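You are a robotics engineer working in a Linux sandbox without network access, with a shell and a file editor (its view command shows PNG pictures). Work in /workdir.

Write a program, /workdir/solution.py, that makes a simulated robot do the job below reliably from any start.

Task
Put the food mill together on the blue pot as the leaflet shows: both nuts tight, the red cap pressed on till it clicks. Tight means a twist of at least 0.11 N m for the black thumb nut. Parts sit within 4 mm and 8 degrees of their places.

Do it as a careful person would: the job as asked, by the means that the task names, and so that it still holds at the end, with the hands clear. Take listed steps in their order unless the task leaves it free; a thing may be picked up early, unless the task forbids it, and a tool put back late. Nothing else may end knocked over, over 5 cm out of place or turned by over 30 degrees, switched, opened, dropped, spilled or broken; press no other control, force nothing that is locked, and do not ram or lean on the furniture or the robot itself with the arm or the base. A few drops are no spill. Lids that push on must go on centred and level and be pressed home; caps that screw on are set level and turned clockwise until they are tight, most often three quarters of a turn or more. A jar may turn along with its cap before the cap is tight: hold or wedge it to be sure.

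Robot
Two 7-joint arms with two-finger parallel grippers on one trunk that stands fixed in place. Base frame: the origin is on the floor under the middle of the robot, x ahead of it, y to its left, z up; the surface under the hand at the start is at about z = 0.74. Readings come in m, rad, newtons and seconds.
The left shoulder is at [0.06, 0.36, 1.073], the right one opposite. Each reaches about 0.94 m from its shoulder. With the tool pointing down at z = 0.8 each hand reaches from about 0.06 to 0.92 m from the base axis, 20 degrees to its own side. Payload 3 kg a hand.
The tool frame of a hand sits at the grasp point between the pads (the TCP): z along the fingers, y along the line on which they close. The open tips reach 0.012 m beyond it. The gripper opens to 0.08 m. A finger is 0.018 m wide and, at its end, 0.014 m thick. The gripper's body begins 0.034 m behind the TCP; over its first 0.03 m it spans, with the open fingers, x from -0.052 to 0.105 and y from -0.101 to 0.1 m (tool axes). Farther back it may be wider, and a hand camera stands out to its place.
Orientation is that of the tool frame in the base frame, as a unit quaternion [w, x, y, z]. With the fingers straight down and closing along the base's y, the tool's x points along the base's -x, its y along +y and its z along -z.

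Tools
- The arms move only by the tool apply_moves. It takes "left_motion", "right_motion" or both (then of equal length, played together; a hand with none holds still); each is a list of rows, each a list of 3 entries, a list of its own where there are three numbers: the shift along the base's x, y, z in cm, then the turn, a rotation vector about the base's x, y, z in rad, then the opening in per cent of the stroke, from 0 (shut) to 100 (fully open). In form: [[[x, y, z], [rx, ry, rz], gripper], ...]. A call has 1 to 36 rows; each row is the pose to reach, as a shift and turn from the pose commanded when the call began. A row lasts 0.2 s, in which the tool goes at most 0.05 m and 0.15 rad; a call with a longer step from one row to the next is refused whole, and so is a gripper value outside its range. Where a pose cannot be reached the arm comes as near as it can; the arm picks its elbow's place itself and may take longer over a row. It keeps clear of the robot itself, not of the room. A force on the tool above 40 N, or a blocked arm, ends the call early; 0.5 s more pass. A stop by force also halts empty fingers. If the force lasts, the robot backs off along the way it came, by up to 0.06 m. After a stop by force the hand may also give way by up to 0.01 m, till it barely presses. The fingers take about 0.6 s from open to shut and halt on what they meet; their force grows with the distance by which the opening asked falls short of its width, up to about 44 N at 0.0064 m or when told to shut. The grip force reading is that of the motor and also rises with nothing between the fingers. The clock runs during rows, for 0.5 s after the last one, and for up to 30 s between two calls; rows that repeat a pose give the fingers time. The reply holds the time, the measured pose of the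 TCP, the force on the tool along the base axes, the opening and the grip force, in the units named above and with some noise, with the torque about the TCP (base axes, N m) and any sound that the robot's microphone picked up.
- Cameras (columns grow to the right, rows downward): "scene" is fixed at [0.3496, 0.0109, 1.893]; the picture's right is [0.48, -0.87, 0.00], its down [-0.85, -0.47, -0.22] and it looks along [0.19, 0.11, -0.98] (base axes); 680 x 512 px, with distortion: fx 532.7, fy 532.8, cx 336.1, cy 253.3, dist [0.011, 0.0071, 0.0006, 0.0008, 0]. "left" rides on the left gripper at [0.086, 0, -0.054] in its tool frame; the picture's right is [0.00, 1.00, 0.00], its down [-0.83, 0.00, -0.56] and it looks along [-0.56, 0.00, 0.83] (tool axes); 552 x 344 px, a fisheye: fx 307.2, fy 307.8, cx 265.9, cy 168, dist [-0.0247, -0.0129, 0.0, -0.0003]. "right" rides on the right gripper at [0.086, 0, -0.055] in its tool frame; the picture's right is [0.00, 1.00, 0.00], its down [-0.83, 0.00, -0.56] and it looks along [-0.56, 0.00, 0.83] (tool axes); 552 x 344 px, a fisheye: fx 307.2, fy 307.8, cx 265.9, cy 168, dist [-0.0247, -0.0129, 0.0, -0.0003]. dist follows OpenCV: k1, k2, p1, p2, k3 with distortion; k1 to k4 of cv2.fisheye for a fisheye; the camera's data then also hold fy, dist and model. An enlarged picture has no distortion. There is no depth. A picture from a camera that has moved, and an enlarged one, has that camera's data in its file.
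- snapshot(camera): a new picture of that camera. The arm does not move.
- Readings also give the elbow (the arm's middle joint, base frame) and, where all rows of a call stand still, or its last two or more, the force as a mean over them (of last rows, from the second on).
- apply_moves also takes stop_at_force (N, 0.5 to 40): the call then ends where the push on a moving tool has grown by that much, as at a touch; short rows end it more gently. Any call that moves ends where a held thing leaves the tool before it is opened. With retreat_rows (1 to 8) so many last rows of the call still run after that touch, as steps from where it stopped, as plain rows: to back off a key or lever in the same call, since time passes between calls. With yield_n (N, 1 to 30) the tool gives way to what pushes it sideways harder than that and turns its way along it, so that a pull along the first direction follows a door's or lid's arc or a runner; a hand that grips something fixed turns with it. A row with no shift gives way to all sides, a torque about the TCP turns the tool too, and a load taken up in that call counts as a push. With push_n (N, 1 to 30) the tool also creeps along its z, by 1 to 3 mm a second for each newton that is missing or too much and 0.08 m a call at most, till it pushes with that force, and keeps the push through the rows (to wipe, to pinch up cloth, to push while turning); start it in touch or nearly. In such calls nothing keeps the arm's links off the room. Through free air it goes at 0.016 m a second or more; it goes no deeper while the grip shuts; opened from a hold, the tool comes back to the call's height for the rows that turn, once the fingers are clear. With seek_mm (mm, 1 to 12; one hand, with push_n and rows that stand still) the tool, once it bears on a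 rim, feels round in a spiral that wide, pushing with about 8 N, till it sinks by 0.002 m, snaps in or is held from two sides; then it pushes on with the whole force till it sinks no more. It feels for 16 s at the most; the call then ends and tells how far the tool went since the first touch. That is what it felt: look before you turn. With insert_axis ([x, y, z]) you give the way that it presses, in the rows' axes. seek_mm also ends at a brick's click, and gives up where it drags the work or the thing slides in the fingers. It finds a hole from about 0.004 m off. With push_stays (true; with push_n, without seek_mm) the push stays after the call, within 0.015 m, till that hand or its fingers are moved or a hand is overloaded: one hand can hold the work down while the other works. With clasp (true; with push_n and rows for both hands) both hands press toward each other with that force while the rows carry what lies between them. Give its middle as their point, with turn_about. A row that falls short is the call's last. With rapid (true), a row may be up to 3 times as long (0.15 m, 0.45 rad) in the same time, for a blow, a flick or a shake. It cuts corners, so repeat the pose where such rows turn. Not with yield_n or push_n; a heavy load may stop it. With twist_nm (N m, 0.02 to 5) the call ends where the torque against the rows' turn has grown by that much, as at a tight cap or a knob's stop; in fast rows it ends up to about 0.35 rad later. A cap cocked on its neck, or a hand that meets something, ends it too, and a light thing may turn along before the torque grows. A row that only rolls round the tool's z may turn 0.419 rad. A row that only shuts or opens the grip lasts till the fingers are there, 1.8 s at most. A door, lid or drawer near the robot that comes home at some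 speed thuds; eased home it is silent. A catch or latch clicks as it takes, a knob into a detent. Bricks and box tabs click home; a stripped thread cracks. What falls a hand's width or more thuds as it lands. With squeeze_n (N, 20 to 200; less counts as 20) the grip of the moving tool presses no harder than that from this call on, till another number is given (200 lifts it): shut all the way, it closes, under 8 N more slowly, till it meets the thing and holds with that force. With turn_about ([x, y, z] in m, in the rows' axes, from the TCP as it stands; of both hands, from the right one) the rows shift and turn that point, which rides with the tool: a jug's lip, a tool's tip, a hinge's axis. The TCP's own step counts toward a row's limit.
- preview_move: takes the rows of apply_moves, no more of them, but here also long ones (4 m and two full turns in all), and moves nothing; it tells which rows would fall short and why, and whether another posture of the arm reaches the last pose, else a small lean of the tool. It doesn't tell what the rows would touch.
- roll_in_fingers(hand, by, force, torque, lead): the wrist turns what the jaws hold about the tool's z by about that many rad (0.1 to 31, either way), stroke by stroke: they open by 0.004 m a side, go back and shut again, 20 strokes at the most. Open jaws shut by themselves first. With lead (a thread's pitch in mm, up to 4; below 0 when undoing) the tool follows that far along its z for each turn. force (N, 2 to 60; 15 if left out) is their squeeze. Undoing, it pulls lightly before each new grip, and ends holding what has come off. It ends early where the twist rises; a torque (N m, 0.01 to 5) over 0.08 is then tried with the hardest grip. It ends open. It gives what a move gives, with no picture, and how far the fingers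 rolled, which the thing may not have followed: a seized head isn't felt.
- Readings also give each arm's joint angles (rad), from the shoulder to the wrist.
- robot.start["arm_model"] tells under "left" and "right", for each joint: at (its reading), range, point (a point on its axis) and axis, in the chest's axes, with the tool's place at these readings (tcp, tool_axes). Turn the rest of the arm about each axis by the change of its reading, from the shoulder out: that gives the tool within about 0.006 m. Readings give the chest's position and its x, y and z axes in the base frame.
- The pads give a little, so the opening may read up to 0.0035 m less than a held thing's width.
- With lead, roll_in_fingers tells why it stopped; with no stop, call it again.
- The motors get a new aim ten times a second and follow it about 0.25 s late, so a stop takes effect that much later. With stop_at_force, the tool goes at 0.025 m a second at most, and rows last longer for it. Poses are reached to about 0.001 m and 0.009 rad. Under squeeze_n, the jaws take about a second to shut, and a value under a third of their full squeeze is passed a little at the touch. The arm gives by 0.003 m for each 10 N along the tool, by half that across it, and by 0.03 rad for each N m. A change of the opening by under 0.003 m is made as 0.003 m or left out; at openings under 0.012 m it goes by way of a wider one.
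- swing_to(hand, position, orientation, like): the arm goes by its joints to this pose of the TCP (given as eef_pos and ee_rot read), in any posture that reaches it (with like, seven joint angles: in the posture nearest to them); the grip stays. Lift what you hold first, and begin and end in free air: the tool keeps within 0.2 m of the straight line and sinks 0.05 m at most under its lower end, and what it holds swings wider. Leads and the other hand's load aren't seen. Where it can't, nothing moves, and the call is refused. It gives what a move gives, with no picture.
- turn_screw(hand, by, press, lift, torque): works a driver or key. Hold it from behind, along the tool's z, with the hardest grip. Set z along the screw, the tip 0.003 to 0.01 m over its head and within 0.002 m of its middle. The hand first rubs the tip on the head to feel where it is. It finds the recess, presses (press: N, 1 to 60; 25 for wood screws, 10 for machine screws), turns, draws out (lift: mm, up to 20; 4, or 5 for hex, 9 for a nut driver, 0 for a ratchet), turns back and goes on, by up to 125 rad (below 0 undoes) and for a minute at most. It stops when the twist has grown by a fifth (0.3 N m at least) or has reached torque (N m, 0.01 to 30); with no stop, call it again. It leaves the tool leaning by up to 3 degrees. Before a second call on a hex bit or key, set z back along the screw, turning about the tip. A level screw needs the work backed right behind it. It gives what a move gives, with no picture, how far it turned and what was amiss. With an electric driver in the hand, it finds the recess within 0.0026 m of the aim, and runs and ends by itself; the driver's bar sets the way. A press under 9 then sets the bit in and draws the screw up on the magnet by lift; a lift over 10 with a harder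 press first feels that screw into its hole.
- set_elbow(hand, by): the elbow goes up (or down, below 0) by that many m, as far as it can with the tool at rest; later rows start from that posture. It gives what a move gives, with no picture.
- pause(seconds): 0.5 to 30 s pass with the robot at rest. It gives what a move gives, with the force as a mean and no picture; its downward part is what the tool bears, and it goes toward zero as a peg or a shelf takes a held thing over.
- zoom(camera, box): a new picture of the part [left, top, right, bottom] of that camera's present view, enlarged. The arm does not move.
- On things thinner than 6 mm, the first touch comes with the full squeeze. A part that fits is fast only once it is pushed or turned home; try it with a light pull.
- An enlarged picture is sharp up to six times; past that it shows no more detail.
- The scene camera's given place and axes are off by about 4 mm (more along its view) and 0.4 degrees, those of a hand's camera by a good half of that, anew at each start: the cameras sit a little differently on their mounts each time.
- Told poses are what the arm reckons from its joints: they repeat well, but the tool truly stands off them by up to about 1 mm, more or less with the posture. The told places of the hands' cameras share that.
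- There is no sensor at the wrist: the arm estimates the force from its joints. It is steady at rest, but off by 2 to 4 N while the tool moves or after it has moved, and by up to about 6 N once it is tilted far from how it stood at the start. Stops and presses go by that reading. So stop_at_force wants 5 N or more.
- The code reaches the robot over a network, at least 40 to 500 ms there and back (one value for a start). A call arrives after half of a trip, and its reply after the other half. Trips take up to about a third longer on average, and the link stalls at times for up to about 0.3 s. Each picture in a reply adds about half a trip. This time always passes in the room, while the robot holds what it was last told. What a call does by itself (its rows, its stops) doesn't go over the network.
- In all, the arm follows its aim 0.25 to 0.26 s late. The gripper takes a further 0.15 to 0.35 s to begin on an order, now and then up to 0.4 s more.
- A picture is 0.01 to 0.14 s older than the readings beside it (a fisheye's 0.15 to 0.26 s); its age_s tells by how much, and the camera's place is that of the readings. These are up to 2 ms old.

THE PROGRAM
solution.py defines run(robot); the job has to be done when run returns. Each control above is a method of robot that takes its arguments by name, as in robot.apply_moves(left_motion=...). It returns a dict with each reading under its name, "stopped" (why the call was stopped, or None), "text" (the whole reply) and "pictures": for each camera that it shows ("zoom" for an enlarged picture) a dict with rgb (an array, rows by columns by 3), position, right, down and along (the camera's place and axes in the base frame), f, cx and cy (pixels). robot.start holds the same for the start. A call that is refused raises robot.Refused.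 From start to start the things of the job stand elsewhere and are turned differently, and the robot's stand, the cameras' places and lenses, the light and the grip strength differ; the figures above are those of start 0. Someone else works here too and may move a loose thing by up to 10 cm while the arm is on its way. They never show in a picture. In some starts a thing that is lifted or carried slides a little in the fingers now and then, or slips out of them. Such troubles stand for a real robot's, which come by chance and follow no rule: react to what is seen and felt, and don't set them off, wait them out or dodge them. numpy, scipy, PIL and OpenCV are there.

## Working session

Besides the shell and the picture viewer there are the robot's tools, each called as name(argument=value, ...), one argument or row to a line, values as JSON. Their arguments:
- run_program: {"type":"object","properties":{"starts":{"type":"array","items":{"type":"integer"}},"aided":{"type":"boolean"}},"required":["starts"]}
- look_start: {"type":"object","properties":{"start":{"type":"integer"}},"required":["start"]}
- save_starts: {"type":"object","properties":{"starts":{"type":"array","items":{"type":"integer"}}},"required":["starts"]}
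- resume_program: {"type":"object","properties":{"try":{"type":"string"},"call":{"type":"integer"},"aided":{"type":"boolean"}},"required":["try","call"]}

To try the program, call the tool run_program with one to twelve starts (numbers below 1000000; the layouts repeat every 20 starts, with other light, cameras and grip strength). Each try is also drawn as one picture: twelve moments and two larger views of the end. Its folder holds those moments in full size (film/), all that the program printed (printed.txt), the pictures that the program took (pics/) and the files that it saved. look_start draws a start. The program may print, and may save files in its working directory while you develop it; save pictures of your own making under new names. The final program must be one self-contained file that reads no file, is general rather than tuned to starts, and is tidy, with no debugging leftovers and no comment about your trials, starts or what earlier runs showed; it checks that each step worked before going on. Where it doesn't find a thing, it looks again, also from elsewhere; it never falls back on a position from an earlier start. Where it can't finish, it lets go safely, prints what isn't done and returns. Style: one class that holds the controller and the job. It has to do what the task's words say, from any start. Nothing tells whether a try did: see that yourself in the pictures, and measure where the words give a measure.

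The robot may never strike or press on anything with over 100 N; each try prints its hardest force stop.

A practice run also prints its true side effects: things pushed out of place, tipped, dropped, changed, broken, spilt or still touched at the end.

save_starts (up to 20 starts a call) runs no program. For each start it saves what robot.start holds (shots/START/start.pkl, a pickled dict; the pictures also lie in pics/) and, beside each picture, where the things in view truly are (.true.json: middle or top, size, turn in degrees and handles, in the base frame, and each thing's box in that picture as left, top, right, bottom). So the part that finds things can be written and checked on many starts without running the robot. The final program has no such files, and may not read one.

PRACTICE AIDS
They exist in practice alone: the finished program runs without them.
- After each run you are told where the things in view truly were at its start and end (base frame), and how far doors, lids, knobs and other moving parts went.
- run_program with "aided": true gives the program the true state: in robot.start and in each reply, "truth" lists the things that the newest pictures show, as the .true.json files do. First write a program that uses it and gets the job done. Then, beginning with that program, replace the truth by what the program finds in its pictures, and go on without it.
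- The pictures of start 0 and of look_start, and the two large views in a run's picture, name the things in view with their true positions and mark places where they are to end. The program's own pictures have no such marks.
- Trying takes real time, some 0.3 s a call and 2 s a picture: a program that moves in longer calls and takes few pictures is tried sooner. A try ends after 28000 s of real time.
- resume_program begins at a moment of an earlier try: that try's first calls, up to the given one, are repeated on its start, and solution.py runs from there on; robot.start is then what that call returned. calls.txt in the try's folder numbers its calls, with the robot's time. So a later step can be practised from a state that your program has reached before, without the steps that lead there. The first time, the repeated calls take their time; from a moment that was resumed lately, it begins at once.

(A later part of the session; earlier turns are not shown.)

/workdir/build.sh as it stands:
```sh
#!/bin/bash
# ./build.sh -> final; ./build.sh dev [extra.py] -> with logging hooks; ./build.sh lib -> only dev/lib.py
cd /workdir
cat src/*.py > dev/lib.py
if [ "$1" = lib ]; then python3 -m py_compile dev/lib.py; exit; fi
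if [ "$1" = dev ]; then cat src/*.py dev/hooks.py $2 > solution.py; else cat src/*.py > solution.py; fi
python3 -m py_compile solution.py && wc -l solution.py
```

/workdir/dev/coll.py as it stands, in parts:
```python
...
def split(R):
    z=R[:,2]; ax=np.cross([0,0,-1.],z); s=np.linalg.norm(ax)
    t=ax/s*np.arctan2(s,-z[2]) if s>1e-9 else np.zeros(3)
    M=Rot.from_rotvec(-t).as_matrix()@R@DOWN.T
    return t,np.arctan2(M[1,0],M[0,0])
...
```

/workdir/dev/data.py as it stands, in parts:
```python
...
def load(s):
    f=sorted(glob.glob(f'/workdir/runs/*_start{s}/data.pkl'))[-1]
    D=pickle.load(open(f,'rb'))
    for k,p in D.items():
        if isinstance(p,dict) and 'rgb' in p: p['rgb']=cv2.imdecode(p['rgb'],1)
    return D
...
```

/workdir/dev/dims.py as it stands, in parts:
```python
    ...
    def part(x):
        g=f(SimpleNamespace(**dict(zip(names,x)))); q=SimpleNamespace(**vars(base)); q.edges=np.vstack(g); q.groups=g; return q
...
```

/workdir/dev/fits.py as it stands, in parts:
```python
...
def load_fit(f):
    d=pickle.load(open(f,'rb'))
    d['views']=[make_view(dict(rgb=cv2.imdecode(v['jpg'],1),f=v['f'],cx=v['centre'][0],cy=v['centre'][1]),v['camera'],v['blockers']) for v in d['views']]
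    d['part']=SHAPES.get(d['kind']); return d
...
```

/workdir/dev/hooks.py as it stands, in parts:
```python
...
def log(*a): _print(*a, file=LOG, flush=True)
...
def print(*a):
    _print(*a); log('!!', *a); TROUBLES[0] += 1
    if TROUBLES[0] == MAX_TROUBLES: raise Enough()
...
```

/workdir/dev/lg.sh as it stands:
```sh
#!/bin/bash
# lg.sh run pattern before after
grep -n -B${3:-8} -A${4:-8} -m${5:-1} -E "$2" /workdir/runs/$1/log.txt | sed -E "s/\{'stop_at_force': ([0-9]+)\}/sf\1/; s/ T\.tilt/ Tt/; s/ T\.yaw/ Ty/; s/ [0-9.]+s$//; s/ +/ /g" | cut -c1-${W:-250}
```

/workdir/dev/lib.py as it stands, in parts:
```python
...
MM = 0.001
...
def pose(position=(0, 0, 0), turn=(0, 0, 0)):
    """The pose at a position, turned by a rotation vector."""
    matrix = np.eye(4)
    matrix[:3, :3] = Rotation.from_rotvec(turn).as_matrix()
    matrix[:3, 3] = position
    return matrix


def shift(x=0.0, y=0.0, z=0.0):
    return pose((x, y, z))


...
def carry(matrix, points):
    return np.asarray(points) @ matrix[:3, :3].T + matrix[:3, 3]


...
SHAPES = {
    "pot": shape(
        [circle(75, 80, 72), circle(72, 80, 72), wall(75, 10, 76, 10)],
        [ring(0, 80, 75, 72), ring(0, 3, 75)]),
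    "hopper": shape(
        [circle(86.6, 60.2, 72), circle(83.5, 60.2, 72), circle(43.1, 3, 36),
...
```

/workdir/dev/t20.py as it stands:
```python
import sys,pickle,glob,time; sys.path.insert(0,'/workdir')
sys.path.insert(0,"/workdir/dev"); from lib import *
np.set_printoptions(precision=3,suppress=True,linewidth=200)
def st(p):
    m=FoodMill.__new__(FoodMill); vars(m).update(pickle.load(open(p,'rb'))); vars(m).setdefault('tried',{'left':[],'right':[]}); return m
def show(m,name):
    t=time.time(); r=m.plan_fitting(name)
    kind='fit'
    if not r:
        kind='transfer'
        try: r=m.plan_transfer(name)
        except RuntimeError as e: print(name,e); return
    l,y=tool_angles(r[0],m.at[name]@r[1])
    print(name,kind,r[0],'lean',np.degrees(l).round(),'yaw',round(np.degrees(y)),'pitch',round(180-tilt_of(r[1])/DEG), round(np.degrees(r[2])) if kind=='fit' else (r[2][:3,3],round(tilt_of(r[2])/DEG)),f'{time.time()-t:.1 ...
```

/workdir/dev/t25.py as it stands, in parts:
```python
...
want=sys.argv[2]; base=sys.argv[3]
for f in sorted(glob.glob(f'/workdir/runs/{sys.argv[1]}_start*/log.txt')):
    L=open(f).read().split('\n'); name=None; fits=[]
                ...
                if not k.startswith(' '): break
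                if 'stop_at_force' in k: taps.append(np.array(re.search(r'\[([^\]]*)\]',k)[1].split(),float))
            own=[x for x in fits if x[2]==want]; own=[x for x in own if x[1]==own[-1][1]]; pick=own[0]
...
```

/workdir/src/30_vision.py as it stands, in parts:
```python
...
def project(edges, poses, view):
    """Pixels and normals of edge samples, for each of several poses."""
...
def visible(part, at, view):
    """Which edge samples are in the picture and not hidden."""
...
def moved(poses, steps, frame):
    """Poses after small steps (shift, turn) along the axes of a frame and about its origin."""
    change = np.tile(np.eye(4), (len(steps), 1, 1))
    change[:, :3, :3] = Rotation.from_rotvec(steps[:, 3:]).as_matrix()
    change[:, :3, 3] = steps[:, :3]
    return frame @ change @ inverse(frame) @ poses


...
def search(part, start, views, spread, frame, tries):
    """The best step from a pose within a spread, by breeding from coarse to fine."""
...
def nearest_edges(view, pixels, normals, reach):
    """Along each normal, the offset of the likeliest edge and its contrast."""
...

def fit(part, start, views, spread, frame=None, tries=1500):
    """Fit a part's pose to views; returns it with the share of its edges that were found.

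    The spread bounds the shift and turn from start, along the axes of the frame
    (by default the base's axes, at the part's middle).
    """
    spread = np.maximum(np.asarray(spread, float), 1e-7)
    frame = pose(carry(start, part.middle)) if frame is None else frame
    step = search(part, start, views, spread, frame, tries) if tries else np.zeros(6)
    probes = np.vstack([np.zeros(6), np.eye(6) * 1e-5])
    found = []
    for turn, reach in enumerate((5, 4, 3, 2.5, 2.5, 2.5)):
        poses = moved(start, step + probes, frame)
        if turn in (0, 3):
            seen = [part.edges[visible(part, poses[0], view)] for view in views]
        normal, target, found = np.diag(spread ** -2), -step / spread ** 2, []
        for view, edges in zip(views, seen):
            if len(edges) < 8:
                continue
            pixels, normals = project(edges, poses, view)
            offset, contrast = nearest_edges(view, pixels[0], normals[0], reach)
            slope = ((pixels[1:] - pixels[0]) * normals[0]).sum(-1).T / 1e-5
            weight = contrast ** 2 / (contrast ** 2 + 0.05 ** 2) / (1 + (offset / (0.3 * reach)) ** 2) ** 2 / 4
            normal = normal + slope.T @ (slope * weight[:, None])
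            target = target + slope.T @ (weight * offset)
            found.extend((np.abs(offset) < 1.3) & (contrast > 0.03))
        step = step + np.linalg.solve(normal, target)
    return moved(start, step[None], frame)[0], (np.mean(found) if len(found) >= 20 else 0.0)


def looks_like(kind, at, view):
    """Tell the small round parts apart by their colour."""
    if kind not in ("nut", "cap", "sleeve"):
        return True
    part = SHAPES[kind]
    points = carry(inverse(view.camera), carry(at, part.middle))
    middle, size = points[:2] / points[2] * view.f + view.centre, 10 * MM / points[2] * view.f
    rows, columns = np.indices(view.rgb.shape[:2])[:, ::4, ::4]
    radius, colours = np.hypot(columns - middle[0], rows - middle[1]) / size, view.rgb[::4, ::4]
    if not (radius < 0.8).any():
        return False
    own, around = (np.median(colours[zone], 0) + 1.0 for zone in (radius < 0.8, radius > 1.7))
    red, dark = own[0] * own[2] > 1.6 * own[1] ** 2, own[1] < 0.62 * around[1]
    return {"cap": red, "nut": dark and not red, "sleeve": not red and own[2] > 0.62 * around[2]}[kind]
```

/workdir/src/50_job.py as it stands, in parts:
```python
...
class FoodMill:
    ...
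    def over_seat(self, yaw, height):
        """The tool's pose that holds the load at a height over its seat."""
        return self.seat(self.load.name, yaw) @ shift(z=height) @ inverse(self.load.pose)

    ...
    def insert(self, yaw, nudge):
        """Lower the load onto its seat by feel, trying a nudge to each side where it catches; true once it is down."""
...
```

```bash
cd /workdir && W=220 dev/lg.sh 024_start4 'bear on' 22 12 1; echo ------; W=220 dev/lg.sh 024_start13 'no longer' 18 12 1
```

```text
183- fit105 #293 nut q=0.89 at [666. 269.3 895.2] moved [ 0.2 -0.3 -0.2] tilt 0.1 yaw 15.2 err [ 0. -0.7 -0.8] Tt 0 Ty 75.0
184- fit106 #293 nut q=0.91 at [666.1 269.3 895.2] moved [ 0.3 -0.4 -0.3] tilt 0.1 yaw 15.2 err [ 0.1 -0.7 -0.8] Tt 0 Ty 75.0
185- fit107 #294 bar q=0.99 at [614. 186.1 859.5] moved [ 0.1 -0. -0.1] tilt 0.6 yaw 58.4 err [-0. 0.1 -0.5] Tt 0 Ty -122.0
186- fit108 #295 stud q=0.66 at [666.2 269.8 867.3] moved [ 0. -0. -0.1] tilt 0.2 yaw 58.5 
187-insert #295 t=410.5 cpu=47 0.262 0.0007
188- #298 t=417.2 l [667.4 268.6 891.2] w 0.0227 F [-0.4, -0.8, 1.8] M [-0.12, 0.01, 0.24] sf6 
189-release #298 t=417.2 cpu=47
190- fit109 #302 nut q=0.79 at [666.5 269.9 873.4] moved [-0. -0.1 -1.2] tilt 1.0 yaw 14.8 err [-0.4 -0. -0.6] Tt 0 Ty 75.0
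191-tighten #302 t=422.7 cpu=47 nut 1
192- fit110 #304 nut q=0.79 at [666.7 269.8 873.1] moved [ 0.2 -0. -0.3] tilt 0.3 yaw 15.2 err [-0.3 -0.2 -0.9] Tt 0 Ty 75.0
193- fit111 #306 nut q=0.57 at [666.6 270.4 873.6] moved [-0.1 0.6 0.5] tilt 0.4 yaw 15.3 err [-0.4 0.3 -0.4] Tt 0 Ty 75.0
194- fit112 #308 nut q=0.53 at [666.5 270.4 874. ] moved [-0.1 0. 0.4] tilt 0.2 yaw 15.3 err [-0.5 0.4 0. ] Tt 0 Ty 75.0
195- #310 t=433.5 l [667.1 270.4 889.4] w 0.0387 F [-0.5, -0.6, 1.8] M [-0.02, -0.15, 0.1] sf8 
196- #312 t=497.6 l [665. 270.9 886.4] w 0.0375 F [-0.5, 0.6, 1.1] M [-0.27, 0.0, 0.15] {'hand': 'left', 'by': 20, 'force': 15, 'torque': 0.2, 'lead': 1} fingers rolled: 19.024 | strokes: 7
197- #313 t=559.3 l [663.5 271.1 883.4] w 0.0375 F [0.1, 0.3, 1.1] M [-0.03, 0.03, 0.11] {'hand': 'left', 'by': 20, 'force': 15, 'torque': 0.2, 'lead': 1} fingers rolled: 15.708 | strokes: 6
198- #314 t=602.1 l [663.8 270.4 883.2] w 0.0367 F [-0.9, 1.2, 0.2] M [-0.26, -0.01, -0.07] {'hand': 'left', 'by': 20, 'force': 15, 'torque': 0.2, 'lead': 1} fingers rolled: 3.473 | strokes: 5 | stopped: the twist at the
199- #315 t=619.6 l [678.6 267.7 886.5] w 0.0365 F [-0.6, 0.9, 1.7] M [-0.12, -0.1, 0.08] {'hand': 'left', 'by': 20, 'force': 15, 'torque': 0.2, 'lead': 1} fingers rolled: 1.606 | strokes: 3 | stopped: the twist at the w
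200-find_mill #317 t=622.0 cpu=49
201- fit113 #319 hopper q=0.78 at [614.1 184. 797.9] moved [ 0.2 -2.5 -1. ] tilt 0.1 yaw 48.6 err [ 0.1 0. -2.6] Tt 0 Ty -128.0
202- fit114 #321 nut q=0.64 at [674.6 259.6 866.1] moved [-5.4 1.7 -1.3] tilt 0.6 yaw 10.1 err [ 0.5 -1.4 -1.9] Tt 0 Ty 40.0
203- fit115 #323 nut q=0.52 at [674.2 260.7 867.1] moved [-0.4 1.1 1. ] tilt 0.2 yaw 10.0 err [ 0.2 -0.3 -0.9] Tt 0 Ty 40.0
204- fit116 #325 nut q=0.52 at [673.9 261.9 868. ] moved [-0.3 1.2 0.9] tilt 0.1 yaw 9.9 err [-0.1 0.9 0. ] Tt 0 Ty 40.0
205:!! nut 1: nut 1 doesn't bear on the bar
206-recover #325 t=632.4 cpu=50
207-find_mill #325 t=632.4 cpu=50
208- fit117 #327 hopper q=0.91 at [613.8 184.3 798. ] moved [-0.3 0.3 0.1] tilt 0.1 yaw 53.3 err [-0.2 0.4 -2.5] Tt 0 Ty -128.0
209-install #327 t=635.0 cpu=50 nut 1 J [[0.014, 0.133, 0.305], [-0.11, -0.51, -0.579]]
210- fit118 #329 nut q=0.30 at [670.2 263.4 872.8] moved [ 3.2 -3.4 4.7] tilt 2.0 yaw 7.5 err [-3.9 2.2 4.8] Tt 0 Ty 40.0
211- fit119 #329 nut q=0.82 at [674.1 261.4 867.9] moved [ 7. -5.4 -0.1] tilt 1.3 yaw 9.7 err [ 0.2 0.5 -0.1] Tt 0 Ty 40.0
212-tighten #329 t=637.1 cpu=51 nut 1
213- fit120 #331 nut q=0.83 at [674.5 260.9 867.2] moved [ 0.4 -0.5 -0.7] tilt 0.3 yaw 10.0 err [ 0.5 -0.2 -0.8] Tt 0 Ty 40.0
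214- fit121 #333 nut q=0.79 at [674.3 261.3 867.6] moved [-0.2 0.5 0.4] tilt 0.5 yaw 10.0 err [ 0.3 0.3 -0.4] Tt 0 Ty 40.0
215- fit122 #335 nut q=0.79 at [674.3 261.4 867.6] moved [ 0. 0. -0.] tilt 0.6 yaw 10.0 err [ 0.4 0.3 -0.4] Tt 0 Ty 40.0
216- #337 t=648.7 l [674. 260.9 883.1] w 0.0385 F [-0.7, -0.3, 0.5] M [-0.16, -0.06, 0.21] sf8 
217- #339 t=662.2 l [675. 261.6 881.4] w 0.037 F [-1.0, 0.3, 0.6] M [-0.14, -0.11, 0.22] {'hand': 'left', 'by': 20, 'force': 15, 'torque': 0.2, 'lead': 1} fingers rolled: 0.035 | strokes: 2 | stopped: the twist at the wr
------
49- fit24 #87 disc q=0.94 at [690.7 240. 894.7] moved [ 0.2 -0.2 0.2] tilt 0.2 yaw 60.0 err [-0.3 0. -0.3] Tt 0 Ty -128.0
50- fit25 #88 hopper q=0.90 at [659.6 223. 798.8] moved [-0.5 -0. 0.6] tilt 0.3 yaw 76.8 err [ 0.6 -0.8 -1.7] Tt 0 Ty -103.0
51- fit26 #90 hopper q=0.90 at [659.7 223.2 798.9] moved [0. 0.3 0.1] tilt 0.2 yaw 77.3 err [ 0.7 -0.6 -1.6] Tt 0 Ty -103.0
52- fit27 #92 disc q=0.96 at [660.2 223.1 829.1] moved [ 0. -0. 0.] tilt 0.6 yaw 59.9 err [0.1 0.1 0.1] Tt 1 Ty -129.0
53- fit28 #92 disc q=0.96 at [660.2 223.1 829.1] moved [ 0. -0. 0.] tilt 0.6 yaw 59.9 err [0.1 0.1 0.1] Tt 1 Ty -129.0
54- fit29 #92 disc q=0.85 at [660.5 222.4 828.5] moved [ 0.3 -0.8 -0.5] tilt 0.4 yaw 59.9 err [ 0.5 -0.7 -0.5] Tt 1 Ty -129.0
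55- fit30 #93 hopper q=0.85 at [659.6 223.4 799.1] moved [-0.1 0.1 0.2] tilt 0.1 yaw 77.3 err [ 0.6 -0.6 -1.4] Tt 0 Ty -103.0
56-insert #93 t=152.9 cpu=22 1.047 0.0007
57- #97 t=161.3 l [660.5 221.2 826.8] w 0.0163 F [0.7, -0.3, -0.1] M [0.04, 0.23, -0.09] sf6 
58-release #97 t=161.3 cpu=22
59- fit31 #101 disc q=0.95 at [660.7 223.1 801.2] moved [ 1.4 -0.3 -3.5] tilt 0.8 yaw 59.9 err [ 0.6 -0.9 -1.8] Tt 0 Ty -128.0
60-install #101 t=166.3 cpu=22 paddle J [[0.223, 0.332, 0.002], [-0.01, -0.548, -0.672]]
61- fit32 #103 paddle q=0.29 at [450. -80.4 750.3] moved [-0. 1.6 2.3] tilt 1.9 yaw 95.9 err [ 6.6 -12. 4.2] Tt 21 Ty 93.0
62- fit33 #103 paddle q=0.66 at [450.3 -81.7 747.9] moved [ 0.3 0.3 -0.1] tilt 14.1 yaw 95.9 err [ 0.9 -6.3 0.6] Tt 21 Ty 93.0
63-plan_fitting #103 t=169.6 cpu=23 paddle
64- -> left pitch/yaw at pick [-10. -9.9 0. ] -120 goal 77
65-pick #103 t=169.6 cpu=23 paddle left
66- fit34 #105 paddle q=0.35 at [450.7 -80.4 746.5] moved [ 0.4 1.3 -1.4] tilt 15.1 yaw 94.2 err [ 0.9 -4.4 -1. ] Tt 21 Ty 93.0
67:!! paddle: the paddle is no longer where it was
68-recover #105 t=174.0 cpu=23
69-find_mill #105 t=174.0 cpu=23
70- fit35 #107 hopper q=0.97 at [660.9 223.6 797.9] moved [ 1.3 0.2 -1.2] tilt 0.4 yaw 76.8 err [ 1.7 -0.3 -2.6] Tt 0 Ty -103.0
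71-install #107 t=178.7 cpu=24 paddle J [[0.077, 0.227, 0.159], [-0.01, -0.548, -0.672]]
72- fit36 #109 paddle q=0.72 at [450.5 -81.2 748.1] moved [0.2 0.5 0.2] tilt 16.7 yaw 95.3 err [ 0.4 -3.9 0.3] Tt 21 Ty 93.0
73- fit37 #109 paddle q=1.00 at [450.6 -81.6 748.2] moved [0.4 0.1 0.3] tilt 21.1 yaw 94.8 err [ 0.1 -0.7 -0.7] Tt 21 Ty 93.0
74-plan_fitting #109 t=182.2 cpu=24 paddle
75- -> left pitch/yaw at pick [-17.6 -11.6 0. ] -117 goal 77
76-pick #109 t=182.2 cpu=25 paddle left
77- fit38 #111 paddle q=0.90 at [449.9 -81.5 748.4] moved [-0.7 0.1 0.2] tilt 20.9 yaw 94.6 err [-0.5 -0.8 -0.4] Tt 21 Ty 93.0
78- #113 t=191.0 l [437.5 -67.2 801.7] w 0.025 F [-1.2, 1.0, 0.6] M [-0.12, 0.09, 0.24] sf8 
79-line_up #115 t=193.7 cpu=25 1.34 J [[0.456, 0.459, 0.278], [-0.01, -0.548, -0.672]]
```

```bash
cd /workdir && cp -r src old/src_024 && W=220 dev/lg.sh 024_start13 'nut 1 is no longer' 12 8 1; cat dev/t24.py; cat dev/fits.py; nproc
```

```text
207- fit111 #288 nut q=0.67 at [637.9 128.5 874. ] moved [-0.2 -0.4 0.6] tilt 0.6 yaw 30.0 err [-0.1 -0.4 0. ] Tt 0 Ty 60.0
208- fit112 #290 nut q=0.62 at [637.9 128.6 874. ] moved [0.1 0.1 0. ] tilt 0.5 yaw 30.2 err [-0.1 -0.4 0. ] Tt 0 Ty 60.0
209- #292 t=449.5 r [637.8 129. 888.6] w 0.039 F [-0.1, 0.4, -2.6] M [-0.02, 0.09, 0.05] sf8 
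210- #294 t=513.6 r [638.5 128.4 886.1] w 0.0365 F [0.4, 0.0, -2.6] M [0.13, 0.12, -0.04] {'hand': 'right', 'by': 20, 'force': 15, 'torque': 0.2, 'lead': 1} fingers rolled: 18.5 | strokes: 7
211- #295 t=575.1 r [638.6 128.4 883.9] w 0.0374 F [-0.2, 0.1, 0.1] M [0.06, 0.13, -0.14] {'hand': 'right', 'by': 20, 'force': 15, 'torque': 0.2, 'lead': 1} fingers rolled: 15.708 | strokes: 6
212- #296 t=609.7 r [638. 128.1 883.4] w 0.037 F [0.8, 0.7, -1.8] M [-0.03, 0.16, 0.04] {'hand': 'right', 'by': 20, 'force': 15, 'torque': 0.2, 'lead': 1} fingers rolled: 3.665 | strokes: 4 | stopped: the twist at the wr
213- #297 t=621.6 r [637.7 127.6 883.1] w 0.0358 F [0.2, 0.7, -1.6] M [-0.14, 0.21, -0.05] {'hand': 'right', 'by': 20, 'force': 15, 'torque': 0.2, 'lead': 1} fingers rolled: 0.035 | strokes: 2 | stopped: the twist at the
214-find_mill #299 t=624.0 cpu=57
215- fit113 #302 hopper q=0.93 at [661.9 223. 798. ] moved [ 2.8 0. -0.9] tilt 0.3 yaw 75.6 err [ 0.7 -0.8 -2.5] Tt 0 Ty -104.0
216- fit114 #305 nut q=0.80 at [637.5 129.3 867.5] moved [-1.6 0.4 -0.4] tilt 0.4 yaw 33.9 err [ 0.5 0.4 -0.5] Tt 0 Ty 34.0
217- fit115 #307 nut q=0.52 at [637.3 128.4 867.9] moved [-0.2 -0.9 0.4] tilt 0.5 yaw 33.8 err [ 0.3 -0.5 -0.1] Tt 0 Ty 34.0
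218- fit116 #309 nut q=0.45 at [637.2 128.6 868.1] moved [-0.1 0.1 0.3] tilt 0.5 yaw 33.8 err [ 0.2 -0.3 0.1] Tt 0 Ty 34.0
219:!! nut 1: the nut 1 is no longer where it was
220-recover #309 t=644.5 cpu=59
221-find_mill #309 t=644.5 cpu=59
222- fit117 #312 hopper q=0.95 at [661.9 223.2 797.9] moved [-0. 0.2 -0.1] tilt 0.3 yaw 77.4 err [ 0.7 -0.7 -2.6] Tt 0 Ty -104.0
223-install #312 t=654.0 cpu=59 nut 1 J [[-0.094, 0.246, 0.346], [-0.525, -0.436, -0.194]]
224- fit118 #314 nut q=0.77 at [636.7 128.7 868.4] moved [-3.5 0.7 0.5] tilt 0.4 yaw 34.5 err [-0.3 -0.4 0.4] Tt 0 Ty 34.0
225-tighten #314 t=656.2 cpu=59 nut 1
226- fit119 #316 nut q=0.74 at [636.5 128.3 867.5] moved [-0.2 -0.4 -0.9] tilt 0.3 yaw 34.0 err [-0.4 -0.8 -0.5] Tt 0 Ty 34.0
227- fit120 #318 nut q=0.66 at [636.4 128.8 868. ] moved [-0.1 0.6 0.5] tilt 0.5 yaw 34.0 err [-0.5 -0.2 0. ] Tt 0 Ty 34.0
import sys; sys.path.insert(0,'/workdir/dev')
from fits import *
import collections
R=collections.defaultdict(list)
for f in sorted(glob.glob(f'/workdir/runs/{sys.argv[1]}_start*/fit*.pkl')):
    d=pickle.load(open(f,'rb'))
    if not d['truth'] or d['q']<0.55 or d['kind'] not in SHAPES: continue
    d['part']=SHAPES[d['kind']]; e,t=err(d,d['at'])
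    if length(e)>4: continue
    cam=d['views'][-1]['camera']; fw=-cam[:3,1].copy(); fw[2]=0; fw/=length(fw); rt=cam[:3,0]
    held=d['tries'] in (500,9000) or (d['tries']==3000 and d['spread'][1]<1.01*MM)
    key=d['kind'],'held' if held else ('multi' if len(d['views'])>=3 else 'single' if len(d['views'])==1 else 'two')
    R[key].append([e@fw,e@rt,e[2],d['q']])
np.set_printoptions(precision=2)
for k in sorted(R): print(k,len(R[k]),np.mean(R[k],0),np.std(R[k],0))
import pickle,glob,cv2,numpy as np,sys,re
sys.path.insert(0,'/workdir/dev')
from lib import *
np.set_printoptions(precision=1,suppress=True,linewidth=200)
def load_fit(f):
    d=pickle.load(open(f,'rb'))
    d['views']=[make_view(dict(rgb=cv2.imdecode(v['jpg'],1),f=v['f'],cx=v['centre'][0],cy=v['centre'][1]),v['camera'],v['blockers']) for v in d['views']]
    d['part']=SHAPES.get(d['kind']); return d
def err(d,at):
    if not d['truth']: return np.full(3,np.nan),None
    mid=carry(at,d['part'].middle); t=min(d['truth'],key=lambda t:length(mid-t['centre'])); return (mid-t['centre'])*1000,t
def overlay(part, at, view):
    im = view.rgb.copy(); im = (im * min(3.0, max(1.0, 110 / max(np.median(im), 1)))).clip(0, 255).astype(np.uint8); vis = visible(part, at, view)
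    if vis.sum() < 1: return im
    px, n = project(part.edges[vis], at[None], view); off, c = nearest_edges(view, px[0], n[0], 2.5)
    for p, nn, o, cc in zip(px[0], n[0], off, c):
        t = nn[::-1] * [1, -1] * 2.0
        cv2.line(im, tuple(((p - t) * 16).astype(int)), tuple(((p + t) * 16).astype(int)), (0, 255, 0) if abs(o) < 1.3 and cc > 0.03 else (255, 0, 255), 1, cv2.LINE_AA, 4)
    return np.ascontiguousarray(im[::-1, ::-1, ::-1])
2
```

```bash
cd /workdir && python3 - <<'EOF'
import re
p='src/30_vision.py'; s=open(p).read()
a=s.index('def fit(part'); b=s.index('def looks_like')
s=s[:a]+'''def polish(part, start, step, views, spread, frame):
    """Draw a step onto the nearest edges; returns the pose and which edge samples were found."""
    probes = np.vstack([np.zeros(6), np.eye(6) * 1e-5])
    for turn, reach in enumerate((5, 4, 3, 2.5, 2.5, 2.5)):
        poses = moved(start, step + probes, frame)
        if turn in (0, 3):
            seen = [part.edges[visible(part, poses[0], view)] for view in views]
        normal, target, found = np.diag(spread ** -2), -step / spread ** 2, []
        for view, edges in zip(views, seen):
            if len(edges) < 8:
                continue
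            pixels, normals = project(edges, poses, view)
            offset, contrast = nearest_edges(view, pixels[0], normals[0], reach)
            slope = ((pixels[1:] - pixels[0]) * normals[0]).sum(-1).T / 1e-5
            weight = contrast ** 2 / (contrast ** 2 + 0.05 ** 2) / (1 + (offset / (0.3 * reach)) ** 2) ** 2 / 4
            normal = normal + slope.T @ (slope * weight[:, None])
            target = target + slope.T @ (weight * offset)
            found.extend((np.abs(offset) < 1.3) & (contrast > 0.03))
        step = step + np.linalg.solve(normal, target)
    return moved(start, step[None], frame)[0], found


def fit(part, start, views, spread, frame=None, tries=1500):
    """Fit a part's pose to views; returns it with the share of its edges that were found.

    The spread bounds the shift and turn from start, along the axes of the frame
    (by default the base's axes, at the part's middle). Views from different
    places never quite agree, so the edges are counted in each by itself.
    """
    spread = np.maximum(np.asarray(spread, float), 1e-7)
    frame = pose(carry(start, part.middle)) if frame is None else frame
    at, found = polish(part, start, search(part, start, views, spread, frame, tries), views, spread, frame)
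    if len(views) > 1:
        play = np.r_[np.full(3, 0.1 * MM), np.full(3, 1e-7)]
        found = [hit for view in views for hit in polish(part, at, np.zeros(6), [view], play, frame)[1]]
    return at, (np.mean(found) if len(found) >= 20 else 0.0)


'''+s[b:]
open(p,'w').write(s)
EOF
./build.sh lib; cat > dev/t30.py <<'EOF'
import sys; sys.path.insert(0,'/workdir/dev')
from fits import *
import collections,random
R=collections.defaultdict(list)
fs=sorted(glob.glob('/workdir/runs/024_start*/fit*.pkl')); random.seed(0); random.shuffle(fs)
for f in fs:
    k=f.split('_')[-1][:-4]
    if k not in SHAPES or len(R[k])>=25: continue
    d=pickle.load(open(f,'rb'))
    if len(d['views'])<2: continue
    d=load_fit(f); part=d['part']; frame=pose(carry(d['at'],part.middle)); play=np.r_[np.full(3,0.1*MM),np.full(3,1e-7)]
    q=lambda at: np.mean([h for v in d['views'] for h in polish(part,at,np.zeros(6),[v],play,frame)[1]])
    R[k].append((d['q'],q(d['at']),q(shift(0.0015,0.001,0.001)@d['at'])))
np.set_printoptions(precision=2)
for k,v in R.items():
    if v: v=np.array(v); print(k,len(v),'old',np.percentile(v[:,0],[0,20,50]),'new',np.percentile(v[:,1],[0,20,50]),'off',np.percentile(v[:,2],[50,80,100]))
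EOF
python3 dev/t30.py
```

```text
cap 14 old [0.61 0.7  0.75] new [0.7  0.77 0.93] off [0.24 0.3  0.35]
bar 25 old [0.67 0.76 0.94] new [0.67 0.77 0.94] off [0.4  0.5  0.73]
nut 25 old [0.53 0.59 0.66] new [0.57 0.65 0.74] off [0.27 0.34 0.38]
stud 25 old [0.17 0.37 0.65] new [0.19 0.4  0.67] off [0.17 0.21 0.24]
paddle 25 old [0.74 0.83 0.87] new [0.76 0.83 0.89] off [0.31 0.38 0.49]
disc 25 old [0.51 0.7  0.73] new [0.55 0.71 0.75] off [0.27 0.33 0.44]
hopper 25 old [0.76 0.86 0.91] new [0.76 0.88 0.91] off [0.4  0.42 0.5 ]
pot 24 old [0.56 0.79 0.91] new [0.56 0.81 0.9 ] off [0.35 0.48 0.56]
```

```bash
cd /workdir && cat > dev/t31.py <<'EOF'
import sys,re; sys.path.insert(0,'/workdir/dev')
from t20 import *
rows=[]
for f in sorted(glob.glob(f'/workdir/runs/{sys.argv[1]}_start*/log.txt')):
    L=open(f).read().split('\n')
    for i,l in enumerate(L):
        if not l.startswith('insert'): continue
        n=int(l.split('#')[1].split()[0]); yaw=float(l.split()[-2]); m=st(f.replace('log.txt',f'state_{n}_insert.pkl'))
        taps=[]
        for k in L[i+1:]:
            if not k.startswith(' '): break
            if 'stop_at_force' in k: taps.append(np.array(re.search(r'\[([^\]]*)\]',k)[1].split(),float))
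        tool=m.over_seat(yaw,0); R=tool[:2,:2]
        if len(taps)>1: rows.append((m.load.name,f.split('/')[-2],len(taps),k[:7],[((t[:2]-tool[:2,3]*1000)@R).round(1).tolist()+[round(t[2]-tool[2,3]*1000,1)] for t in (taps[0],taps[-1])]))
for r in sorted(rows): print(*r)
EOF
python3 dev/t31.py '02[34]' | grep -v start19
```

```text
bar 023_start11 6 release [[0.2, -0.7, np.float64(20.9)], [0.8, -0.6, np.float64(0.6)]]
bar 023_start6 7 !! bar: [[-0.5, 0.3, np.float64(21.5)], [-0.2, 0.7, np.float64(11.6)]]
bar 024_start13 2 release [[0.1, 0.4, np.float64(11.7)], [0.8, 0.5, np.float64(0.5)]]
bar 024_start15 5 release [[-0.4, 0.0, np.float64(21.6)], [-1.1, -0.4, np.float64(1.3)]]
bar 024_start18 4 release [[-0.7, 0.5, np.float64(21.5)], [1.2, 0.0, np.float64(0.7)]]
bar 024_start6 3 release [[-0.8, -0.0, np.float64(21.4)], [-0.1, -0.4, np.float64(0.6)]]
cap 023_start8 2 release [[-0.9, 0.2, np.float64(12.8)], [-0.2, -0.4, np.float64(3.2)]]
crank 023_start11 7 line_up [[-0.4, -0.1, np.float64(22.1)], [-1.3, 0.0, np.float64(22.2)]]
crank 023_start7 3 release [[0.5, -1.2, np.float64(22.7)], [-0.6, 0.1, np.float64(-1.1)]]
crank 024_start13 3 release [[-1.0, -0.4, np.float64(25.0)], [1.0, 0.1, np.float64(0.9)]]
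crank 024_start4 3 release [[-0.3, 0.5, np.float64(25.5)], [0.9, 0.1, np.float64(1.7)]]
crank 024_start6 2 release [[-0.4, -0.4, np.float64(12.0)], [-0.2, 0.2, np.float64(0.8)]]
hopper 023_start10 2 release [[-0.3, -0.1, np.float64(3.9)], [-0.7, 0.1, np.float64(-0.3)]]
hopper 023_start5 2 release [[0.1, 0.5, np.float64(3.6)], [-0.1, 0.2, np.float64(-0.3)]]
hopper 024_start12 3 release [[-0.6, -0.1, np.float64(3.6)], [-0.5, -0.3, np.float64(-0.2)]]
hopper 024_start14 3 release [[0.7, -0.2, np.float64(3.4)], [0.2, -0.0, np.float64(0.7)]]
hopper 024_start17 2 release [[-0.0, 0.2, np.float64(4.0)], [-0.2, 0.4, np.float64(-0.3)]]
hopper 024_start6 3 release [[-0.8, -0.3, np.float64(4.0)], [-0.1, -0.2, np.float64(-0.4)]]
nut 2 023_start8 7 line_up [[-0.1, -0.2, np.float64(12.8)], [0.1, -0.8, np.float64(12.9)]]
nut 2 024_start17 7 line_up [[-0.4, -1.0, np.float64(12.6)], [0.1, -0.3, np.float64(12.7)]]
sleeve 023_start10 2 release [[-0.1, -0.4, np.float64(37.8)], [0.1, -0.1, np.float64(3.5)]]
sleeve 023_start11 3 release [[-0.4, 0.4, np.float64(38.9)], [0.4, -0.4, np.float64(3.0)]]
sleeve 023_start6 3 release [[-0.5, -0.6, np.float64(38.3)], [0.6, 0.1, np.float64(4.2)]]
sleeve 024_start14 5 release [[-0.2, -0.5, np.float64(38.5)], [0.3, 0.1, np.float64(3.0)]]
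sleeve 024_start4 7 line_up [[-0.0, -0.3, np.float64(50.5)], [0.5, -1.2, np.float64(38.6)]]
sleeve 024_start4 7 release [[-0.0, -0.6, np.float64(39.0)], [1.2, -0.2, np.float64(3.1)]]
sleeve 024_start6 4 release [[-0.6, -0.6, np.float64(38.3)], [-0.7, 0.5, np.float64(2.9)]]
sleeve 024_start9 3 release [[-0.6, 0.3, np.float64(38.6)], [0.5, -0.5, np.float64(4.0)]]
```

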